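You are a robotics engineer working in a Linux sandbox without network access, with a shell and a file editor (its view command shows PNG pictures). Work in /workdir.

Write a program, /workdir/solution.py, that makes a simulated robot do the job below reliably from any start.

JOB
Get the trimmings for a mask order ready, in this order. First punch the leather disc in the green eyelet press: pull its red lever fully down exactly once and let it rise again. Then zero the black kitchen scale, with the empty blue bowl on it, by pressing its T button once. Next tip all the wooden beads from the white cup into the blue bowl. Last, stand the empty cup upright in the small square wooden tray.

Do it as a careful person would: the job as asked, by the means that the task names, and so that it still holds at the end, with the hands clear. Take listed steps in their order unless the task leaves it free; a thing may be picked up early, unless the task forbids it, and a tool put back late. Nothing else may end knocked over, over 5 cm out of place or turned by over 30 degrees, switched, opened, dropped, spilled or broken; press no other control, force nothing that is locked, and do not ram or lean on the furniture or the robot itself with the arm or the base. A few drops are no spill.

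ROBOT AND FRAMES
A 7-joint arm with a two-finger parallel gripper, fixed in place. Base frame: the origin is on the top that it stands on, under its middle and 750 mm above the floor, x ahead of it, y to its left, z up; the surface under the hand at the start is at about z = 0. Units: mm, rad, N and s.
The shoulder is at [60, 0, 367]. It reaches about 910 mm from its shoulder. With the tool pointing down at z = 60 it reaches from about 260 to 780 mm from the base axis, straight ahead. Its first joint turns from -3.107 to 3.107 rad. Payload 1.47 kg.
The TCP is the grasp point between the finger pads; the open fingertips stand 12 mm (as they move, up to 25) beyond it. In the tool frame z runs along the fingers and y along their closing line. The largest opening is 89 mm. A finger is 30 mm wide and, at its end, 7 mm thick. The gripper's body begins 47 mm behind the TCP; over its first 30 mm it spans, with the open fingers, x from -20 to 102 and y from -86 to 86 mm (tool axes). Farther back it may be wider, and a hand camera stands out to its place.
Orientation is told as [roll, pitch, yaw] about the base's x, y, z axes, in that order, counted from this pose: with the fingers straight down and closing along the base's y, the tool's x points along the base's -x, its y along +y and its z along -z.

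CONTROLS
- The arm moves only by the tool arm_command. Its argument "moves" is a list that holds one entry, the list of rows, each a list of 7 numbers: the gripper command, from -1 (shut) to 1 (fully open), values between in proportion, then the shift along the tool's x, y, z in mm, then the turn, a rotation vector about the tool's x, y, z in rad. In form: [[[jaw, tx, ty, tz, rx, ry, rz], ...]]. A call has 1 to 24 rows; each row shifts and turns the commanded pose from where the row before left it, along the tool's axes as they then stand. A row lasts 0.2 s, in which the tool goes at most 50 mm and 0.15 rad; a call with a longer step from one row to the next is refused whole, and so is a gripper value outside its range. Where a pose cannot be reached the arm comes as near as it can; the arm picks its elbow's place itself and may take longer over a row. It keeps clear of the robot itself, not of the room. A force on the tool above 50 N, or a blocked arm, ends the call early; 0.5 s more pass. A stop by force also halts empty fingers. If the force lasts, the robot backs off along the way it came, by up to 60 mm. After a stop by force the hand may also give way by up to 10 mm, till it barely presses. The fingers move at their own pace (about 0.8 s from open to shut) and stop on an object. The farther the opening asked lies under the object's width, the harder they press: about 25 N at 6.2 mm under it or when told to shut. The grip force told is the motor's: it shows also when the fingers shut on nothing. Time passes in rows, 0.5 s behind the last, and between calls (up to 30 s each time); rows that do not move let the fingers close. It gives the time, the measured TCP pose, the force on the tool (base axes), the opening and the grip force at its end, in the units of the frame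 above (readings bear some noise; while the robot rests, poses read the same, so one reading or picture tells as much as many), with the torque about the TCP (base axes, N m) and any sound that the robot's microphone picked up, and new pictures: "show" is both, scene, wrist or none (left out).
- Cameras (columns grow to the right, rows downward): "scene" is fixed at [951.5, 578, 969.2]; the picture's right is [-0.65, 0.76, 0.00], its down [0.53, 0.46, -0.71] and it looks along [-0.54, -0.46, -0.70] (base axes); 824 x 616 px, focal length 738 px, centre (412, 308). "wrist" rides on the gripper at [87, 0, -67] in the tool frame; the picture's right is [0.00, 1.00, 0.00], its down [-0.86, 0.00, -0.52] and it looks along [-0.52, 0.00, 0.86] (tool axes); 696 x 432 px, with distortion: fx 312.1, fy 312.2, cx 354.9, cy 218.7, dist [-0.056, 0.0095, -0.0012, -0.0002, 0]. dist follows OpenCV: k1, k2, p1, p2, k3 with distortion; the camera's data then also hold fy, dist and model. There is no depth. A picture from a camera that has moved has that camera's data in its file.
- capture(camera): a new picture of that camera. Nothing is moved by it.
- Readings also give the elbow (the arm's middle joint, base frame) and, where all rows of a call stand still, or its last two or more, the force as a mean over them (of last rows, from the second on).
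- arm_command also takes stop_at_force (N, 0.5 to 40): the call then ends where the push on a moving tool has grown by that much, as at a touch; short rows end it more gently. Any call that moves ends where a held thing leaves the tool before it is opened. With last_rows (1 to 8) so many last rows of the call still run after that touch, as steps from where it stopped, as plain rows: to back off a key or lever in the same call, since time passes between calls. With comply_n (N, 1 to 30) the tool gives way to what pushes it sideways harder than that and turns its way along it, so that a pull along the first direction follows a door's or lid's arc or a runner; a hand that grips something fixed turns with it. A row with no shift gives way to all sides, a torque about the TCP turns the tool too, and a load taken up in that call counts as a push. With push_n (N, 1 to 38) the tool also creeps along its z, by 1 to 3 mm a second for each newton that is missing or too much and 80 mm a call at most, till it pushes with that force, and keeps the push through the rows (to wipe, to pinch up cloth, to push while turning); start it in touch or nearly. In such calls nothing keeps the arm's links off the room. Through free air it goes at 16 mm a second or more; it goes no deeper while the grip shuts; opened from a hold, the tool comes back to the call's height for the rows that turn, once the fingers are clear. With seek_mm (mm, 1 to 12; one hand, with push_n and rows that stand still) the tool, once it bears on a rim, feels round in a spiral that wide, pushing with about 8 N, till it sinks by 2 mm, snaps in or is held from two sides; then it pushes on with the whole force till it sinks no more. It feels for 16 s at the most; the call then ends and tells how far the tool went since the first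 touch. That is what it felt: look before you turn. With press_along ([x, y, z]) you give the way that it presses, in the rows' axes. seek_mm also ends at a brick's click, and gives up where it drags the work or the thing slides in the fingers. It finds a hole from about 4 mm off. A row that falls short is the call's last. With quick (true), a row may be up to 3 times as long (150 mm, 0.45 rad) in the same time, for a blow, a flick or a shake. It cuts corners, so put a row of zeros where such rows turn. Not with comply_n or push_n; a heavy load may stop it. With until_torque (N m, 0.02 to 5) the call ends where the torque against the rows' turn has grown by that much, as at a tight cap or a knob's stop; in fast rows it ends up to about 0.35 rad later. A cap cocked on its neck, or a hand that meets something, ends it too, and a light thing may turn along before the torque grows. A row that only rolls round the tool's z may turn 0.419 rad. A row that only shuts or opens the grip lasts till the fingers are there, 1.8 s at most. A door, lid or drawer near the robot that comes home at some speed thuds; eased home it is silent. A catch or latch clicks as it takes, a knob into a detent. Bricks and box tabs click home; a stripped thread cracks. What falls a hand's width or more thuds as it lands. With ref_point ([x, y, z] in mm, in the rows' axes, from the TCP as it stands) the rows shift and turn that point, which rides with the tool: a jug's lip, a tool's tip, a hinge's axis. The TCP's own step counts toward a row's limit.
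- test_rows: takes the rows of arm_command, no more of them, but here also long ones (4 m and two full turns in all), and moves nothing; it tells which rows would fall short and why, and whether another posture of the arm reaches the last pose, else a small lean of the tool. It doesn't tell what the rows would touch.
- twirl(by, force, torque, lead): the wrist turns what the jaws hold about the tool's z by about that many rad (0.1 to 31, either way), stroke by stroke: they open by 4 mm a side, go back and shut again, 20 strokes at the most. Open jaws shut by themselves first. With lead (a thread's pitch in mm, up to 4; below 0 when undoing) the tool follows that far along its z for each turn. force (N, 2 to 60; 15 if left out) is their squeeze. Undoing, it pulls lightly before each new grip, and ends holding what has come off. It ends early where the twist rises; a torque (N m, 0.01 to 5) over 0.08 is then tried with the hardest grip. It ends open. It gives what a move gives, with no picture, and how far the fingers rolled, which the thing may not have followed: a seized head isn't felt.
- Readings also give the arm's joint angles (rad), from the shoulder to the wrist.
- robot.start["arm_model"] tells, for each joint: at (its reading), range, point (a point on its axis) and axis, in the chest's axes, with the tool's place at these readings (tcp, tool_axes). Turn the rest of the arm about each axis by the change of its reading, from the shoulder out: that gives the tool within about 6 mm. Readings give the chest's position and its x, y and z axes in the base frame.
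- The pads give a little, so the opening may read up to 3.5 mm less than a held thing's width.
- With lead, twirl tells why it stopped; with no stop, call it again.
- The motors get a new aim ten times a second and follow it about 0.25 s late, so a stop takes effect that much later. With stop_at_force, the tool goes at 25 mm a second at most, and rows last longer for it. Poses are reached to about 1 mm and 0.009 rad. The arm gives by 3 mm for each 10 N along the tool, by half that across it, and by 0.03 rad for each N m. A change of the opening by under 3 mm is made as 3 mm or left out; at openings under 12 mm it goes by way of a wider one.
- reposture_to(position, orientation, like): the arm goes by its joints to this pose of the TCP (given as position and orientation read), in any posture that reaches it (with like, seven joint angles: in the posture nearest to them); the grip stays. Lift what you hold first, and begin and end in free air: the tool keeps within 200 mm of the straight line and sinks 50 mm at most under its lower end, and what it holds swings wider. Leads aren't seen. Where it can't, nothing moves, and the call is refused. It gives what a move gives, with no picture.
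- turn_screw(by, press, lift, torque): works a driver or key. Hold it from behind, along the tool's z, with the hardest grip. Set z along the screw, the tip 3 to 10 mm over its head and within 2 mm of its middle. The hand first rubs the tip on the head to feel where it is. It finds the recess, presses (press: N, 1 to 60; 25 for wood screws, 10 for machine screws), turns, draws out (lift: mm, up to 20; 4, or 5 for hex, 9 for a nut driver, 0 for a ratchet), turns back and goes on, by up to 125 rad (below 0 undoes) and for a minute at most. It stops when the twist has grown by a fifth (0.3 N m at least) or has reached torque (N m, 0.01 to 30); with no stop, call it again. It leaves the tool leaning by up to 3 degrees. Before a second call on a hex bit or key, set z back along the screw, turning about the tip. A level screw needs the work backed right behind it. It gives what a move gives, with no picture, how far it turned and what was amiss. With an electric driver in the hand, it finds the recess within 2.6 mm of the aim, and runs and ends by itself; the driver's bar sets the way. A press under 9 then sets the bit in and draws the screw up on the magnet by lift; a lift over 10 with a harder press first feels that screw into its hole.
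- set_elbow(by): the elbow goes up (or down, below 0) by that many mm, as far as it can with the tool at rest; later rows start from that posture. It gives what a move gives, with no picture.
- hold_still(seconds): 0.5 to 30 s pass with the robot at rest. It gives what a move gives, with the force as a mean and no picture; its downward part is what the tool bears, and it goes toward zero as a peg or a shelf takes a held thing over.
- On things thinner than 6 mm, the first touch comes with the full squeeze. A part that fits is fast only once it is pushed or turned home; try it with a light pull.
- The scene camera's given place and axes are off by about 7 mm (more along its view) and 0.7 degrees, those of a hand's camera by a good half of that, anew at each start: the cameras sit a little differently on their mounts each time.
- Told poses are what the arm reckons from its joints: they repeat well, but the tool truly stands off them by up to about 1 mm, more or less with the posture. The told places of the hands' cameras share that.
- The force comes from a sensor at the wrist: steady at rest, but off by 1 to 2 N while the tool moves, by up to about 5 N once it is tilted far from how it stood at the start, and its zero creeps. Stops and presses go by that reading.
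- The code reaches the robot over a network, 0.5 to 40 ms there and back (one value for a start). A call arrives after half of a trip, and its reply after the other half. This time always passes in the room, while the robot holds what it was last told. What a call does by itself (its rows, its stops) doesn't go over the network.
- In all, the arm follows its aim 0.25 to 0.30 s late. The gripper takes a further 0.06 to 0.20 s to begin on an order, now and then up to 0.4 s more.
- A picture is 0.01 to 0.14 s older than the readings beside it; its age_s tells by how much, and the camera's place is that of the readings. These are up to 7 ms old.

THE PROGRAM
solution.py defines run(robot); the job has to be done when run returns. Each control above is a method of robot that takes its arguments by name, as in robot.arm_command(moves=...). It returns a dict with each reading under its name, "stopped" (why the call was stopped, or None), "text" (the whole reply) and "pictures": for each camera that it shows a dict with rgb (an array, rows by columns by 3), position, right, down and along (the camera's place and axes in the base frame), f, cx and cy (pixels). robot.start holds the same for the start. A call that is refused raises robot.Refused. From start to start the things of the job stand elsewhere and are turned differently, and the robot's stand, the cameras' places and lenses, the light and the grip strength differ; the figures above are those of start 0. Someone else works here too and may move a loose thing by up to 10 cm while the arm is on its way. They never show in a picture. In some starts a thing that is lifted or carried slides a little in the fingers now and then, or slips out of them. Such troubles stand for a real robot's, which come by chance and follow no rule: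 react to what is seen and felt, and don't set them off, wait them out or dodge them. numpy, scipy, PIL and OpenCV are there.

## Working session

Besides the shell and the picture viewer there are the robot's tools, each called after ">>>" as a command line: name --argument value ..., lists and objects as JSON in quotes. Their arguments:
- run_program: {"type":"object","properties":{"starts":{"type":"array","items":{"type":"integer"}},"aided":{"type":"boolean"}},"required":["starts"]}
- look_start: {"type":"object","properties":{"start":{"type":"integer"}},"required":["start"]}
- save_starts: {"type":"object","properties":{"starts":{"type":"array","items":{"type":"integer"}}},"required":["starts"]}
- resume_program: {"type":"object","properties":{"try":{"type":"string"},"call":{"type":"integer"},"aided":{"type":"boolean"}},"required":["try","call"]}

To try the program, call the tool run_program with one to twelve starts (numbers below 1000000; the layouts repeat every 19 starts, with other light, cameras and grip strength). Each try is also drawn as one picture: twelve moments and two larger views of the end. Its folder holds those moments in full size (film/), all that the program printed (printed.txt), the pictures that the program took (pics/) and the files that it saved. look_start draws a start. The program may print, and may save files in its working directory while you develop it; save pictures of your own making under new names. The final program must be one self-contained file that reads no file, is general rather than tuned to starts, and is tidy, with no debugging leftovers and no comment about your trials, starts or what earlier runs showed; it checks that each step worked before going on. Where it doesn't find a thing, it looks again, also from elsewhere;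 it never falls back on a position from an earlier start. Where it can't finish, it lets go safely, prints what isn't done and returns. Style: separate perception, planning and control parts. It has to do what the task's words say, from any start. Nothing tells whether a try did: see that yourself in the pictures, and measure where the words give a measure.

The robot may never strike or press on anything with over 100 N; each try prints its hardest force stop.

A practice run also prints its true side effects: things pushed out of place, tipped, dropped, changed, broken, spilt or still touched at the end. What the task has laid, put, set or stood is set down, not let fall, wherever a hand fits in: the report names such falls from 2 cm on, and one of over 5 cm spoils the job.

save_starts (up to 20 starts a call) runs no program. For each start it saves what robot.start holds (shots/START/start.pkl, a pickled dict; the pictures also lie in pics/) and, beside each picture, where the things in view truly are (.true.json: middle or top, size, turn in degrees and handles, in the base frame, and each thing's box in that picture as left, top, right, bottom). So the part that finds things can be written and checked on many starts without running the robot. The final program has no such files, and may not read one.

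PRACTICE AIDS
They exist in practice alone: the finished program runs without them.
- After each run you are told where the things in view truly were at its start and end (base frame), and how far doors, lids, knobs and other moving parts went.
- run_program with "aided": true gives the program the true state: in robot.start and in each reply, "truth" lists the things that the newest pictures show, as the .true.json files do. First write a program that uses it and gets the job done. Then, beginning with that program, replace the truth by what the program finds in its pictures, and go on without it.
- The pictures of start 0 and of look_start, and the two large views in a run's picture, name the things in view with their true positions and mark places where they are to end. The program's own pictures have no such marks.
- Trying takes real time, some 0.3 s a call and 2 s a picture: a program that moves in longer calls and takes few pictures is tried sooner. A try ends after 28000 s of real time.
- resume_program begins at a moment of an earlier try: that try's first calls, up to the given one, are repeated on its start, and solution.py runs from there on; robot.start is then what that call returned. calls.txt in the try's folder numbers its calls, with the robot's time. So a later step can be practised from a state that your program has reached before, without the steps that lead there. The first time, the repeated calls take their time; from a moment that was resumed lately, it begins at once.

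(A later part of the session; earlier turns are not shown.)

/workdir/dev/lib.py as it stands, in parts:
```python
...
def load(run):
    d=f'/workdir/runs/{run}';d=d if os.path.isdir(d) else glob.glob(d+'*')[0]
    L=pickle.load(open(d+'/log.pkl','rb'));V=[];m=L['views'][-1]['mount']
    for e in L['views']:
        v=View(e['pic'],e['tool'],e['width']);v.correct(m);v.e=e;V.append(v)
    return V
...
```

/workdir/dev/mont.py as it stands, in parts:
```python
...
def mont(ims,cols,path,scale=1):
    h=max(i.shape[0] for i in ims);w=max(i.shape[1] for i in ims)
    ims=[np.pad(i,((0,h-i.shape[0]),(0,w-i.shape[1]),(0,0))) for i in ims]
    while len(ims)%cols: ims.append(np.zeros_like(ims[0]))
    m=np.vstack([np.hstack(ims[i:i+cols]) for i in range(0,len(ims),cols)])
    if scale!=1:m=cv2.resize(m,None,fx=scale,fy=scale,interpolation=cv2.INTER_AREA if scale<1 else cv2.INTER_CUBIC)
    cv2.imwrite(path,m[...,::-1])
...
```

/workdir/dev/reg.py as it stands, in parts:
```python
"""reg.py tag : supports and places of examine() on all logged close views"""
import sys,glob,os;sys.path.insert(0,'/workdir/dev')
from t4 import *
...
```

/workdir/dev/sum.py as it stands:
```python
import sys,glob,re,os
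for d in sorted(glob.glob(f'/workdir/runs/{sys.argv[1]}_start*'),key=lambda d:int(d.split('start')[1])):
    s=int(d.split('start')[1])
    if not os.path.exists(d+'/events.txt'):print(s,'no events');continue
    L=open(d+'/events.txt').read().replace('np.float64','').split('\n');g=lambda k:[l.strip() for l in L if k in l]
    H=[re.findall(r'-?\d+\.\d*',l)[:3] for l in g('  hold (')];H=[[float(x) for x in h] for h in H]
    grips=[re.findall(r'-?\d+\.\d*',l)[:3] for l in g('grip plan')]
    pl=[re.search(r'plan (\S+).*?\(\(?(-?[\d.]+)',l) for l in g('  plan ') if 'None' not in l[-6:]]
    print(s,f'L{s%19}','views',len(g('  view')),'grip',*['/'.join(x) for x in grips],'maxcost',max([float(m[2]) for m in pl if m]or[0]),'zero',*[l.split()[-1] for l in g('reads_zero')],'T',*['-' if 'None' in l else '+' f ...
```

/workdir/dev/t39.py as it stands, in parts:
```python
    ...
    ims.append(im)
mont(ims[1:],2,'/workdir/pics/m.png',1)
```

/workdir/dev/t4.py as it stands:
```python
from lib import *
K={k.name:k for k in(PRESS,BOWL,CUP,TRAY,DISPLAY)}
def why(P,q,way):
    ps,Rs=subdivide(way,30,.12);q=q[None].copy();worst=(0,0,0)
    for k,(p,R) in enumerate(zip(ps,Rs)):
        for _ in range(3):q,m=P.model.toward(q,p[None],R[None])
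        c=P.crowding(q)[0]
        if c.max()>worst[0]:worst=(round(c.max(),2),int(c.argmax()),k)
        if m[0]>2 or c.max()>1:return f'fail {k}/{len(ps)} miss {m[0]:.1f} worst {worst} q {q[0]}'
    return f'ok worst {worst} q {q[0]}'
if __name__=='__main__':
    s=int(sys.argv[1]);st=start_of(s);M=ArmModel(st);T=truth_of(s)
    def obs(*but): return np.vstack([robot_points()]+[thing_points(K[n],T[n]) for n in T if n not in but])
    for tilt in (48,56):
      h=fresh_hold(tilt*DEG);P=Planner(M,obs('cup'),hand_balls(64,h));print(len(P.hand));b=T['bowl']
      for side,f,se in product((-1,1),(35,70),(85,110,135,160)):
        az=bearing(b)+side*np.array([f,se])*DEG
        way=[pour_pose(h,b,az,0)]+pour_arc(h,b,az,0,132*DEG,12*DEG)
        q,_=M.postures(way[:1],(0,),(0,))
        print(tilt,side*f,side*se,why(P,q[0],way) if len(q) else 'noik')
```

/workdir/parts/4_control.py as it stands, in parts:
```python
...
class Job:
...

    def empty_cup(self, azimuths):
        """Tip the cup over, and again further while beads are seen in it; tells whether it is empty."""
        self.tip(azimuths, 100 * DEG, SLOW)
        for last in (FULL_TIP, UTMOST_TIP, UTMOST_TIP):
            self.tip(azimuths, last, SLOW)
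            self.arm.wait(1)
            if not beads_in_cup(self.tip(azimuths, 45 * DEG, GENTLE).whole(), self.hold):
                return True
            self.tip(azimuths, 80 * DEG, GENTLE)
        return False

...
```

>>> run_program --starts '[627,629,630,631,632,633,634,638,642,643,645,644]'

```text
start 627: the program ran to its end; ended at 184 s after 107 calls; force stops 0; side effects: none; picture: runs/046_start627/film.png
truly, at the start (base frame, mm): press lever middle [386.0, 321.0, 224.0], turned to -0.0 degrees (shut 0.0, open 65.0); kitchen scale tare button middle [771.0, 56.0, 19.0], slid to -0.0 (shut 0.0, open 2.0); bead cup middle [346.0, 195.0, 30.0], turned 11.0 degrees; sorting bowl middle [659.0, 91.0, 41.0], turned 45.0 degrees; wooden tray top [699.0, -192.0, 4.0], turned -32.0 degrees; press ram middle [396.0, 311.0, 109.0], slid to -0.0 (shut 0.0, open 24.0); leather disc middle [396.0, 311.0, 75.0], turned 45.0 degrees
truly, at the end (base frame, mm): press lever middle [386.0, 321.0, 224.0], turned to -0.0 degrees (shut 0.0, open 65.0); kitchen scale tare button middle [771.0, 56.0, 19.0], slid to -0.0 (shut 0.0, open 2.0); bead cup middle [699.0, -184.0, 34.0], turned -47.0 degrees; sorting bowl middle [659.0, 91.0, 41.0], turned 45.0 degrees; wooden tray top [697.0, -191.0, 4.0], turned -32.0 degrees
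truly, parts that move: press lever turns from 0 (shut) to 65 (open) degrees: -0 at the start, -0 to 65 on the way, -0 at the end; kitchen scale tare button slides from 0 (shut) to 2 (open) mm: -0 at the start, -0 to 1.5 on the way, -0 at the end; press ram slides from 0 (shut) to 24 (open) mm: -0 at the start, -0 to 23.5 on the way, -0 at the end; roll of sticky tape turns from 0 (shut) to 360 (open) degrees: 0 at the start, 0 to 0 on the way, 0 at the end; zero key slides from 0 (shut) to 2 (open) mm: -0 at the start, -0 to -0 on the way, -0 at the end; count key slides from 0 (shut) to 2 (open) mm: -0 at the start, -0 to -0 on the way, -0 at the end

start 629: the program ran to its end; ended at 222 s after 136 calls; force stops 0; side effects: none; picture: runs/046_start629/film.png
truly, at the start (base frame, mm): press lever middle [386.0, 392.0, 224.0], turned to -0.0 degrees (shut 0.0, open 65.0); kitchen scale tare button middle [771.0, 127.0, 19.0], slid to -0.0 (shut 0.0, open 2.0); bead cup middle [350.0, 227.0, 30.0], turned -84.0 degrees; sorting bowl middle [659.0, 161.0, 41.0], turned 45.0 degrees; wooden tray top [827.0, -40.0, 4.0], turned 46.0 degrees
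truly, at the end (base frame, mm): press lever middle [386.0, 392.0, 224.0], turned to -0.0 degrees (shut 0.0, open 65.0); kitchen scale tare button middle [771.0, 127.0, 19.0], slid to -0.0 (shut 0.0, open 2.0); bead cup middle [827.0, -36.0, 34.0], turned 167.0 degrees; sorting bowl middle [675.0, 155.0, 41.0], turned 44.0 degrees; wooden tray top [827.0, -40.0, 4.0], turned 46.0 degrees
truly, parts that move: press lever turns from 0 (shut) to 65 (open) degrees: -0 at the start, -0 to 65 on the way, -0 at the end; kitchen scale tare button slides from 0 (shut) to 2 (open) mm: -0 at the start, -0 to 1.5 on the way, -0 at the end; press ram slides from 0 (shut) to 24 (open) mm: -0 at the start, -0 to 23.5 on the way, -0 at the end; roll of sticky tape turns from 0 (shut) to 360 (open) degrees: 0 at the start, 0 to 0 on the way, 0 at the end; zero key slides from 0 (shut) to 2 (open) mm: -0 at the start, -0 to -0 on the way, -0 at the end; count key slides from 0 (shut) to 2 (open) mm: -0 at the start, -0 to -0 on the way, -0 at the end

start 630: the program ran to its end; ended at 194 s after 112 calls; force stops 0; side effects: none; picture: runs/046_start630/film.png
truly, at the start (base frame, mm): press lever middle [500.0, 254.0, 224.0], turned to -0.0 degrees (shut 0.0, open 65.0); kitchen scale tare button middle [585.0, -206.0, 19.0], slid to -0.0 (shut 0.0, open 2.0); bead cup middle [551.0, 107.0, 30.0], turned -65.0 degrees; sorting bowl middle [530.0, -102.0, 41.0], turned 0.0 degrees; wooden tray top [610.0, -428.0, 4.0], turned 152.0 degrees
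truly, at the end (base frame, mm): press lever middle [500.0, 254.0, 224.0], turned to -0.0 degrees (shut 0.0, open 65.0); kitchen scale tare button middle [585.0, -206.0, 19.0], slid to -0.0 (shut 0.0, open 2.0); bead cup middle [610.0, -427.0, 34.0], turned 165.0 degrees; sorting bowl middle [530.0, -102.0, 41.0], turned 0.0 degrees; wooden tray top [610.0, -428.0, 4.0], turned 152.0 degrees
truly, parts that move: press lever turns from 0 (shut) to 65 (open) degrees: -0 at the start, -0 to 65 on the way, -0 at the end; kitchen scale tare button slides from 0 (shut) to 2 (open) mm: -0 at the start, -0 to 1.4 on the way, -0 at the end; press ram slides from 0 (shut) to 24 (open) mm: -0 at the start, -0 to 23.5 on the way, -0 at the end; roll of sticky tape turns from 0 (shut) to 360 (open) degrees: 0 at the start, 0 to 0 on the way, 0 at the end; zero key slides from 0 (shut) to 2 (open) mm: -0 at the start, -0 to -0 on the way, -0 at the end; count key slides from 0 (shut) to 2 (open) mm: -0 at the start, -0 to -0 on the way, -0 at the end

start 631: the program ran to its end; ended at 176 s after 105 calls; force stops 0; side effects: none; picture: runs/046_start631/film.png
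truly, at the start (base frame, mm): press lever middle [421.0, 357.0, 224.0], turned to -0.0 degrees (shut 0.0, open 65.0); kitchen scale tare button middle [807.0, 91.0, 19.0], slid to -0.0 (shut 0.0, open 2.0); bead cup middle [535.0, 210.0, 30.0], turned -175.0 degrees; sorting bowl middle [694.0, 126.0, 41.0], turned 45.0 degrees; wooden tray top [795.0, -316.0, 4.0], turned 62.0 degrees
truly, at the end (base frame, mm): press lever middle [421.0, 357.0, 224.0], turned to -0.0 degrees (shut 0.0, open 65.0); kitchen scale tare button middle [807.0, 91.0, 19.0], slid to -0.0 (shut 0.0, open 2.0); bead cup middle [789.0, -312.0, 34.0], turned 86.0 degrees; sorting bowl middle [694.0, 126.0, 41.0], turned 45.0 degrees; wooden tray top [795.0, -316.0, 4.0], turned 62.0 degrees
truly, parts that move: press lever turns from 0 (shut) to 65 (open) degrees: -0 at the start, -0 to 65 on the way, -0 at the end; kitchen scale tare button slides from 0 (shut) to 2 (open) mm: -0 at the start, -0 to 1.3 on the way, -0 at the end; press ram slides from 0 (shut) to 24 (open) mm: -0 at the start, -0 to 23.5 on the way, -0 at the end; roll of sticky tape turns from 0 (shut) to 360 (open) degrees: 0 at the start, 0 to 0 on the way, 0 at the end; zero key slides from 0 (shut) to 2 (open) mm: -0 at the start, -0 to -0 on the way, -0 at the end; count key slides from 0 (shut) to 2 (open) mm: -0 at the start, -0 to -0 on the way, -0 at the end

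start 632: the program ran to its end; ended at 189 s after 108 calls; force stops 0; side effects: none; picture: runs/046_start632/film.png
truly, at the start (base frame, mm): press lever middle [386.0, 392.0, 224.0], turned to -0.0 degrees (shut 0.0, open 65.0); kitchen scale tare button middle [771.0, 126.0, 19.0], slid to -0.0 (shut 0.0, open 2.0); bead cup middle [373.0, 242.0, 30.0], turned -121.0 degrees; sorting bowl middle [659.0, 161.0, 41.0], turned 45.0 degrees; wooden tray top [839.0, 13.0, 4.0], turned 85.0 degrees
truly, at the end (base frame, mm): press lever middle [386.0, 392.0, 224.0], turned to -0.0 degrees (shut 0.0, open 65.0); kitchen scale tare button middle [771.0, 126.0, 19.0], slid to -0.0 (shut 0.0, open 2.0); bead cup middle [840.0, 13.0, 34.0], turned 90.0 degrees; sorting bowl middle [659.0, 161.0, 41.0], turned 45.0 degrees; wooden tray top [839.0, 13.0, 4.0], turned 85.0 degrees
truly, parts that move: press lever turns from 0 (shut) to 65 (open) degrees: -0 at the start, -0 to 65 on the way, -0 at the end; kitchen scale tare button slides from 0 (shut) to 2 (open) mm: -0 at the start, -0 to 1.6 on the way, -0 at the end; press ram slides from 0 (shut) to 24 (open) mm: -0 at the start, -0 to 23.5 on the way, -0 at the end; roll of sticky tape turns from 0 (shut) to 360 (open) degrees: 0 at the start, 0 to 0 on the way, 0 at the end; zero key slides from 0 (shut) to 2 (open) mm: -0 at the start, -0 to -0 on the way, -0 at the end; count key slides from 0 (shut) to 2 (open) mm: -0 at the start, -0 to -0 on the way, -0 at the end

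start 633: the program ran to its end; ended at 192 s after 109 calls; force stops 0; side effects: none; picture: runs/046_start633/film.png
truly, at the start (base frame, mm): press lever middle [421.0, 357.0, 224.0], turned to -0.0 degrees (shut 0.0, open 65.0); kitchen scale tare button middle [807.0, 91.0, 19.0], slid to -0.0 (shut 0.0, open 2.0); bead cup middle [316.0, 259.0, 30.0], turned -150.0 degrees; sorting bowl middle [694.0, 126.0, 41.0], turned 45.0 degrees; wooden tray top [899.0, -26.0, 4.0], turned -54.0 degrees; press ram middle [431.0, 346.0, 109.0], slid to -0.0 (shut 0.0, open 24.0); leather disc middle [431.0, 346.0, 75.0], turned 45.0 degrees
truly, at the end (base frame, mm): press lever middle [421.0, 357.0, 224.0], turned to -0.0 degrees (shut 0.0, open 65.0); kitchen scale tare button middle [807.0, 91.0, 19.0], slid to -0.0 (shut 0.0, open 2.0); bead cup middle [885.0, -26.0, 34.0], turned 73.0 degrees; sorting bowl middle [694.0, 126.0, 41.0], turned 45.0 degrees; wooden tray top [899.0, -26.0, 4.0], turned -54.0 degrees
truly, parts that move: press lever turns from 0 (shut) to 65 (open) degrees: -0 at the start, -0 to 65 on the way, -0 at the end; kitchen scale tare button slides from 0 (shut) to 2 (open) mm: -0 at the start, -0 to 1.4 on the way, -0 at the end; press ram slides from 0 (shut) to 24 (open) mm: -0 at the start, -0 to 23.5 on the way, -0 at the end; roll of sticky tape turns from 0 (shut) to 360 (open) degrees: 0 at the start, 0 to 0 on the way, 0 at the end; zero key slides from 0 (shut) to 2 (open) mm: -0 at the start, -0 to -0 on the way, -0 at the end; count key slides from 0 (shut) to 2 (open) mm: -0 at the start, -0 to -0 on the way, -0 at the end

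start 634: the program ran to its end; ended at 189 s after 111 calls; force stops 0; side effects: none; picture: runs/046_start634/film.png
truly, at the start (base frame, mm): press lever middle [386.0, 392.0, 224.0], turned to -0.0 degrees (shut 0.0, open 65.0); kitchen scale tare button middle [771.0, 126.0, 19.0], slid to -0.0 (shut 0.0, open 2.0); bead cup middle [238.0, 269.0, 30.0], turned 163.0 degrees; sorting bowl middle [659.0, 161.0, 41.0], turned 45.0 degrees; wooden tray top [612.0, -225.0, 4.0], turned -58.0 degrees
truly, at the end (base frame, mm): press lever middle [386.0, 392.0, 224.0], turned to -0.0 degrees (shut 0.0, open 65.0); kitchen scale tare button middle [771.0, 126.0, 19.0], slid to -0.0 (shut 0.0, open 2.0); bead cup middle [614.0, -222.0, 34.0], turned 32.0 degrees; sorting bowl middle [659.0, 161.0, 41.0], turned 45.0 degrees; wooden tray top [612.0, -225.0, 4.0], turned -58.0 degrees
truly, parts that move: press lever turns from 0 (shut) to 65 (open) degrees: -0 at the start, -0 to 65 on the way, -0 at the end; kitchen scale tare button slides from 0 (shut) to 2 (open) mm: -0 at the start, -0 to 1.5 on the way, -0 at the end; press ram slides from 0 (shut) to 24 (open) mm: -0 at the start, -0 to 23.5 on the way, -0 at the end; roll of sticky tape turns from 0 (shut) to 360 (open) degrees: 0 at the start, 0 to 0 on the way, 0 at the end; zero key slides from 0 (shut) to 2 (open) mm: -0 at the start, -0 to -0 on the way, -0 at the end; count key slides from 0 (shut) to 2 (open) mm: -0 at the start, -0 to -0 on the way, -0 at the end

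start 638: the program ran to its end; ended at 196 s after 109 calls; force stops 0; side effects: none; picture: runs/046_start638/film.png
truly, at the start (base frame, mm): press lever middle [386.0, 392.0, 224.0], turned to -0.0 degrees (shut 0.0, open 65.0); kitchen scale tare button middle [771.0, 126.0, 19.0], slid to -0.0 (shut 0.0, open 2.0); bead cup middle [586.0, 308.0, 30.0], turned 153.0 degrees; sorting bowl middle [659.0, 161.0, 41.0], turned 45.0 degrees; wooden tray top [870.0, -74.0, 4.0], turned -27.0 degrees
truly, at the end (base frame, mm): press lever middle [386.0, 392.0, 224.0], turned to -0.0 degrees (shut 0.0, open 65.0); kitchen scale tare button middle [771.0, 126.0, 19.0], slid to -0.0 (shut 0.0, open 2.0); bead cup middle [869.0, -71.0, 34.0], turned 132.0 degrees; sorting bowl middle [659.0, 161.0, 41.0], turned 45.0 degrees; wooden tray top [870.0, -74.0, 4.0], turned -27.0 degrees
truly, parts that move: press lever turns from 0 (shut) to 65 (open) degrees: -0 at the start, -0 to 65 on the way, -0 at the end; kitchen scale tare button slides from 0 (shut) to 2 (open) mm: -0 at the start, -0 to 1.5 on the way, -0 at the end; press ram slides from 0 (shut) to 24 (open) mm: -0 at the start, -0 to 23.5 on the way, -0 at the end; roll of sticky tape turns from 0 (shut) to 360 (open) degrees: 0 at the start, 0 to 0 on the way, 0 at the end; zero key slides from 0 (shut) to 2 (open) mm: -0 at the start, -0 to -0 on the way, -0 at the end; count key slides from 0 (shut) to 2 (open) mm: -0 at the start, -0 to -0 on the way, -0 at the end

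start 642: the program ran to its end; ended at 206 s after 111 calls; force stops 0; side effects: none; picture: runs/046_start642/film.png
truly, at the start (base frame, mm): press lever middle [386.0, 392.0, 224.0], turned to -0.0 degrees (shut 0.0, open 65.0); kitchen scale tare button middle [771.0, 126.0, 19.0], slid to -0.0 (shut 0.0, open 2.0); bead cup middle [506.0, 343.0, 30.0], turned 7.0 degrees; sorting bowl middle [659.0, 161.0, 41.0], turned 45.0 degrees; wooden tray top [679.0, -223.0, 4.0], turned 112.0 degrees
truly, at the end (base frame, mm): press lever middle [386.0, 392.0, 224.0], turned to -0.0 degrees (shut 0.0, open 65.0); kitchen scale tare button middle [771.0, 126.0, 19.0], slid to -0.0 (shut 0.0, open 2.0); bead cup middle [680.0, -223.0, 34.0], turned -41.0 degrees; sorting bowl middle [659.0, 161.0, 41.0], turned 45.0 degrees; wooden tray top [679.0, -223.0, 4.0], turned 112.0 degrees
truly, parts that move: press lever turns from 0 (shut) to 65 (open) degrees: -0 at the start, -0 to 65 on the way, -0 at the end; kitchen scale tare button slides from 0 (shut) to 2 (open) mm: -0 at the start, -0 to 1.4 on the way, -0 at the end; press ram slides from 0 (shut) to 24 (open) mm: -0 at the start, -0 to 23.5 on the way, -0 at the end; roll of sticky tape turns from 0 (shut) to 360 (open) degrees: 0 at the start, 0 to 0 on the way, 0 at the end; zero key slides from 0 (shut) to 2 (open) mm: -0 at the start, -0 to -0 on the way, -0 at the end; count key slides from 0 (shut) to 2 (open) mm: -0 at the start, -0 to -0 on the way, -0 at the end

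start 643: the program ran to its end; ended at 188 s after 107 calls; force stops 0; side effects: none; picture: runs/046_start643/film.png
truly, at the start (base frame, mm): press lever middle [386.0, 392.0, 224.0], turned to -0.0 degrees (shut 0.0, open 65.0); kitchen scale tare button middle [771.0, 127.0, 19.0], slid to -0.0 (shut 0.0, open 2.0); bead cup middle [482.0, 206.0, 30.0], turned 93.0 degrees; sorting bowl middle [659.0, 161.0, 41.0], turned 45.0 degrees; wooden tray top [743.0, -182.0, 4.0], turned -77.0 degrees
truly, at the end (base frame, mm): press lever middle [386.0, 392.0, 224.0], turned to -0.0 degrees (shut 0.0, open 65.0); kitchen scale tare button middle [771.0, 127.0, 19.0], slid to -0.0 (shut 0.0, open 2.0); bead cup middle [744.0, -183.0, 34.0], turned 33.0 degrees; sorting bowl middle [659.0, 161.0, 41.0], turned 45.0 degrees; wooden tray top [743.0, -182.0, 4.0], turned -77.0 degrees
truly, parts that move: press lever turns from 0 (shut) to 65 (open) degrees: -0 at the start, -0 to 65 on the way, -0 at the end; kitchen scale tare button slides from 0 (shut) to 2 (open) mm: -0 at the start, -0 to 1.6 on the way, -0 at the end; press ram slides from 0 (shut) to 24 (open) mm: -0 at the start, -0 to 23.5 on the way, -0 at the end; roll of sticky tape turns from 0 (shut) to 360 (open) degrees: 0 at the start, 0 to 0 on the way, 0 at the end; zero key slides from 0 (shut) to 2 (open) mm: -0 at the start, -0 to -0 on the way, -0 at the end; count key slides from 0 (shut) to 2 (open) mm: -0 at the start, -0 to -0 on the way, -0 at the end

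start 645: the program ran to its end; ended at 195 s after 109 calls; force stops 0; side effects: none; picture: runs/046_start645/film.png
truly, at the start (base frame, mm): press lever middle [386.0, 392.0, 224.0], turned to -0.0 degrees (shut 0.0, open 65.0); kitchen scale tare button middle [771.0, 126.0, 19.0], slid to -0.0 (shut 0.0, open 2.0); bead cup middle [276.0, 307.0, 30.0], turned 55.0 degrees; sorting bowl middle [659.0, 161.0, 41.0], turned 45.0 degrees; wooden tray top [630.0, -313.0, 4.0], turned -101.0 degrees
truly, at the end (base frame, mm): press lever middle [386.0, 392.0, 224.0], turned to -0.0 degrees (shut 0.0, open 65.0); kitchen scale tare button middle [771.0, 126.0, 19.0], slid to -0.0 (shut 0.0, open 2.0); bead cup middle [627.0, -315.0, 34.0], turned -53.0 degrees; sorting bowl middle [659.0, 161.0, 41.0], turned 45.0 degrees; wooden tray top [630.0, -313.0, 4.0], turned -101.0 degrees
truly, parts that move: press lever turns from 0 (shut) to 65 (open) degrees: -0 at the start, -0 to 65 on the way, -0 at the end; kitchen scale tare button slides from 0 (shut) to 2 (open) mm: -0 at the start, -0 to 1.5 on the way, -0 at the end; press ram slides from 0 (shut) to 24 (open) mm: -0 at the start, -0 to 23.5 on the way, -0 at the end; roll of sticky tape turns from 0 (shut) to 360 (open) degrees: 0 at the start, 0 to 0 on the way, 0 at the end; zero key slides from 0 (shut) to 2 (open) mm: -0 at the start, -0 to -0 on the way, -0 at the end; count key slides from 0 (shut) to 2 (open) mm: -0 at the start, -0 to -0 on the way, -0 at the end

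start 644: the program ran to its end; ended at 188 s after 113 calls; force stops 0; side effects: none; picture: runs/046_start644/film.png
truly, at the start (base frame, mm): press lever middle [500.0, 254.0, 224.0], turned to -0.0 degrees (shut 0.0, open 65.0); kitchen scale tare button middle [585.0, -206.0, 19.0], slid to -0.0 (shut 0.0, open 2.0); bead cup middle [421.0, 280.0, 30.0], turned 90.0 degrees; sorting bowl middle [530.0, -102.0, 41.0], turned 0.0 degrees; wooden tray top [385.0, -400.0, 4.0], turned 171.0 degrees
truly, at the end (base frame, mm): press lever middle [500.0, 254.0, 224.0], turned to -0.0 degrees (shut 0.0, open 65.0); kitchen scale tare button middle [585.0, -206.0, 19.0], slid to -0.0 (shut 0.0, open 2.0); bead cup middle [383.0, -403.0, 34.0], turned -22.0 degrees; sorting bowl middle [530.0, -102.0, 41.0], turned 0.0 degrees; wooden tray top [385.0, -400.0, 4.0], turned 171.0 degrees
truly, parts that move: press lever turns from 0 (shut) to 65 (open) degrees: -0 at the start, -0 to 65 on the way, -0 at the end; kitchen scale tare button slides from 0 (shut) to 2 (open) mm: -0 at the start, -0 to 1.6 on the way, -0 at the end; press ram slides from 0 (shut) to 24 (open) mm: -0 at the start, -0 to 23.5 on the way, -0 at the end; roll of sticky tape turns from 0 (shut) to 360 (open) degrees: 0 at the start, 0 to 0 on the way, 0 at the end; zero key slides from 0 (shut) to 2 (open) mm: -0 at the start, -0 to -0 on the way, -0 at the end; count key slides from 0 (shut) to 2 (open) mm: -0 at the start, -0 to -0 on the way, -0 at the end
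```

```bash
cd /workdir; python3 dev/sum.py 046; grep -h "touch<press_button" runs/046_start63[1-3]/events.txt | sed 's/ q \[[^]]*\]//' | cut -c1-200; cat > dev/disp.py <<'E'
import sys,glob,os;sys.path.insert(0,'/workdir/dev')
from t4 import *
ims=[]
for d in sorted(glob.glob(f'/workdir/runs/{sys.argv[1]}_start*')):
    V=load(os.path.basename(d));v=[v for v in V if 'empty_cup' in v.e['who']][-1]
    im=np.ascontiguousarray(v.rgb.astype(np.uint8)[:,130:570]);cv2.putText(im,d.split('start')[1],(5,25),0,.8,(0,255,0),2);ims.append(im)
mont(ims,6,'/workdir/pics/m.png',.55)
E
python3 dev/disp.py 046
```

```text
627 L0 views 29 grip 0.53/120./56. maxcost 5.31 zero True T + + beads F nohold 0 last [6.22, -0.63, 39.94]
629 L2 views 35 grip 0.47/165./56. maxcost 0.97 zero True T + + + + beads F nohold 0 last [2.07, -0.76, 27.03]
630 L3 views 29 grip 0.48/135./56. maxcost 0.89 zero True T + + beads F nohold 0 last [6.4, -0.8, 36.39] ELBOW
631 L4 views 29 grip 0.52/105./56. maxcost 1.17 zero True T + + beads F nohold 0 last [-0.01, -0.28, 27.4]
632 L5 views 29 grip 0.49/150./56. maxcost 1.22 zero True T + + beads F nohold 0 last [2.35, -1.43, 26.69]
633 L6 views 29 grip 0.54/135./56. maxcost 4.67 zero True T + + beads F nohold 0 last [2.43, -0.52, 26.72] ELBOW
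634 L7 views 29 grip 4.08/-180./56. maxcost 1.89 zero True T + + beads F nohold 0 last [9.88, -0.68, 33.05]
638 L11 views 29 grip 1.04/45./56. maxcost 2.92 zero True T + + beads F nohold 0 last [9.2, -0.68, 38.47]
642 L15 views 29 grip 0.49/90./56. maxcost 1.17 zero True T + + beads F nohold 0 last [6.21, -0.18, 32.54]
643 L16 views 29 grip 0.47/105./56. maxcost 0.93 zero True T + + beads F nohold 0 last [3.44, -0.4, 27.09]
644 L17 views 29 grip 1.11/0./48. maxcost 2.87 zero True T + + beads F nohold 0 last [7.34, 0.12, 31.82]
645 L18 views 29 grip 0.5/150./56. maxcost 2.83 zero True T + + beads F nohold 0 last [7.43, 0.31, 31.16]
  move touch<press_button<zero_scale t 84.2 p [808.   92.7  47.2] F [0.2, 0.4, 1.7] w 0.0 {'stop_at_force': 6} STOP stopped in row 19: the force on the tool changed by as much as was asked; the comman
  move touch<press_button<zero_scale t 93.3 p [770.5 129.1  46.8] F [-0.8, -0.1, 1.5] w 0.0 {'stop_at_force': 6} STOP stopped in row 18: the force on the tool changed by as much as was asked; the comm
  move touch<press_button<zero_scale t 94.4 p [810.5  91.5  48. ] F [0.0, 0.6, 2.4] w 0.0 {'stop_at_force': 6} STOP stopped in row 17: the force on the tool changed by as much as was asked; the comman
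```

View /workdir/pics/m.png

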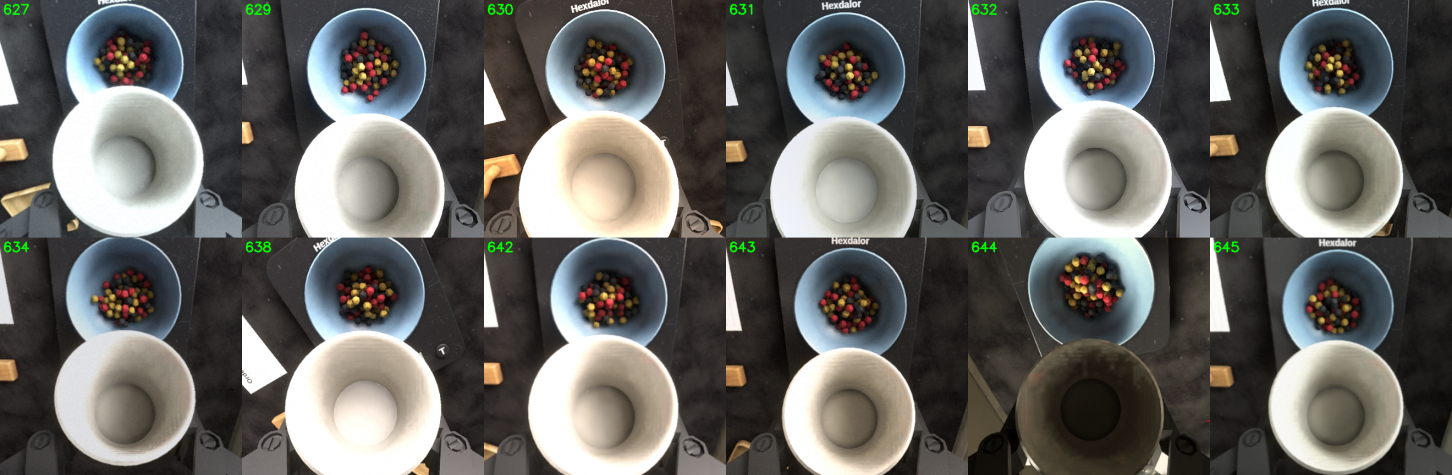

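```bash
cd /workdir && cat dev/build.sh && wc -l parts/*.py && cat parts/0_head.py
```

```text
#!/bin/bash
cd /workdir; if [ "$1" = final ]; then cat parts/*.py > solution.py; else cat parts/*.py dev/wrap.py > solution.py; fi; python3 -c "import solution" && echo built
  148 parts/0_head.py
  337 parts/1_see.py
  149 parts/2_see.py
  504 parts/3_plan.py
  602 parts/4_control.py
 1740 total
"""Get the trimmings for a mask order ready.

Pull the eyelet press's lever, zero the scale, tip the beads into the bowl and stand
the cup in the tray. Lengths are in mm, angles in rad; a pose is (position, axes).
"""
import copy
import math
from collections import namedtuple
from dataclasses import dataclass
from itertools import product

import cv2
import numpy as np
from scipy.optimize import least_squares
from scipy.spatial import cKDTree
from scipy.spatial.transform import Rotation

# ======================================================================================
# Geometry, and the sizes of things
# ======================================================================================

DEG = math.pi / 180
UP = np.array([0.0, 0.0, 1.0])
TOOL_AT_ZERO = np.diag([-1.0, 1.0, -1.0])
SHOULDER = np.array([60.0, 0.0, 367.0])
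FULL_OPENING = 89.0
SHUT_FINGERTIP = np.array([-15.5, 0.0, 25.0])   # its lowest edge when the tool leans
CAMERA, CAMERA_RADIUS = np.array([90.0, 0.0, -84.0]), 24.0      # a ball round its housing

# The press: origin under the lever's pivot, x the way the lever is pulled.
PIVOT_HEIGHT = 165.0
LEVER_UP, LEVER_DOWN = 15 * DEG, 80 * DEG       # from the vertical
HANDLE_SPAN, HANDLE_RADIUS = (121.0, 216.0), 11.7
LEVER_BAR = (-12, 12), (-12, 12), (0, 223)      # boxes are spans of x, y and z
PRESS_PLATE = (-97, 68), (-48, 48), (0, 14)
PRESS_FRAME = [((-80, -40), (-18, 18), (14, 145)), ((-80, 48), (-18, 18), (105, 145)),
               ((12, 48), (-18, 18), (14, 105)), ((-26, 26), (-18, 18), (140, 191))]

# The scale: origin in the middle of its display, x away from the bowl.
SCALE_HEIGHT = 18.0
SCALE_BODY = (-198, 22), (-85, 85), (0, SCALE_HEIGHT)
SCALE_PAN = (-190, -20), (-75, 75)              # where the bowl's middle may be
PAN_MIDDLE = np.array([-104.0, 0.0, 0.0])
BUTTON = np.array([0.0, 55.5, 21.0])

BOWL_RADIUS, BOWL_RIM, BOWL_FLARE = 55.0, 64.0, 15 * DEG
CUP_RADIUS, CUP_FOOT_RADIUS, CUP_HEIGHT = 33.0, 26.0, 60.0
LYING_TIP, LYING_HEIGHT = 83.3 * DEG, 29.3      # of the cup on its side: its axis, and its middle
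TRAY_SIDE, TRAY_FLOOR, TRAY_RIM = 105.0, 4.0, 12.0
TRAY_MIDDLE = (-20, 20), (-20, 20)              # where the cup's foot is clear of the rim

# How the cup sits in the hand: its rim's middle in the tool frame, and the tool's tilt
# at which it is upright.
Hold = namedtuple("Hold", "rim tilt")


class Setback(Exception):
    """A step did not go as it should."""


def turned(vector):
    return Rotation.from_rotvec(vector).as_matrix()


def turn_between(axes, other):
    """Rotation vector from one set of axes to another, told in the first."""
    return Rotation.from_matrix(axes.T @ other).as_rotvec()


def heading(azimuth):
    return np.array([math.cos(azimuth), math.sin(azimuth), 0.0])


def bearing(point):
    """Azimuth of a point as seen from the shoulder."""
    return math.atan2(point[1] - SHOULDER[1], point[0] - SHOULDER[0])


def wrapped(angle):
    return (angle + math.pi) % (2 * math.pi) - math.pi


def apart(a, b):
    """Level distance of two points."""
    return math.hypot(a[0] - b[0], a[1] - b[1])


def at_height(point, z):
    return np.array([point[0], point[1], z], float)


def lean(azimuth, tilt):
    """Tool axes with the fingers `tilt` off straight down toward `azimuth`, camera on top."""
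    return turned(UP * azimuth) @ turned([0, -tilt, 0]) @ np.diag([1.0, -1.0, -1.0])


def shifted(pose, by):
    return pose[0] + by, pose[1]


def placed(points, place):
    """Points of a thing in the base frame; place is (x, y, yaw)."""
    c, s = math.cos(place[2]), math.sin(place[2])
    return np.asarray(points) @ np.array([[c, s, 0], [-s, c, 0], [0, 0, 1]]) + at_height(place, 0)


def subdivide(poses, shift, turn):
    """Positions and axes along straight moves through the poses, in steps no longer than given."""
    points, axes = [np.array([poses[0][0]])], [np.array([poses[0][1]])]
    for (p0, r0), (p1, r1) in zip(poses, poses[1:]):
        vector = turn_between(r0, r1)
        count = max(1, math.ceil(max(np.linalg.norm(p1 - p0) / shift, np.linalg.norm(vector) / turn)))
        share = np.arange(1, count + 1)[:, None] / count
        points.append(p0 + share * (p1 - p0))
        axes.append(r0 @ turned(share * vector))
    return np.concatenate(points), np.concatenate(axes)


def ring(radius, z, count=40):
    angles = np.arange(count) * 2 * math.pi / count
    return np.column_stack([radius * np.cos(angles), radius * np.sin(angles), np.full(count, z)])


def slab(length, width, z, corner, middle=0.0):
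    """Outline of a rectangle with rounded corners, counter-clockwise."""
    arcs = []
    for k, (sx, sy) in enumerate([(1, 1), (-1, 1), (-1, -1), (1, -1)]):
        centre = np.array([middle + sx * (length / 2 - corner), sy * (width / 2 - corner), z])
        arcs += [centre + corner * heading((k + part) * math.pi / 2) for part in (0, 1 / 3, 2 / 3, 1)]
    return np.array(arcs)


def block(xs, ys, zs, step=None):
    """Corners of a box or, with a step, points that fill it."""
    spans = [np.linspace(a, b, math.ceil((b - a) / step) + 1 if step else 2) for a, b in (xs, ys, zs)]
    return np.stack(np.meshgrid(*spans), -1).reshape(-1, 3)


def on_lever(points, angle=LEVER_UP):
    """Points told along the lever (z from the pivot outward) in the press's frame."""
    return np.asarray(points) @ turned([0, angle, 0]).T + UP * PIVOT_HEIGHT


def on_its_side(points):
    """Points of the cup when it lies with its mouth toward x."""
    return (points - UP * CUP_HEIGHT / 2) @ turned([0, LYING_TIP, 0]).T + UP * LYING_HEIGHT
```

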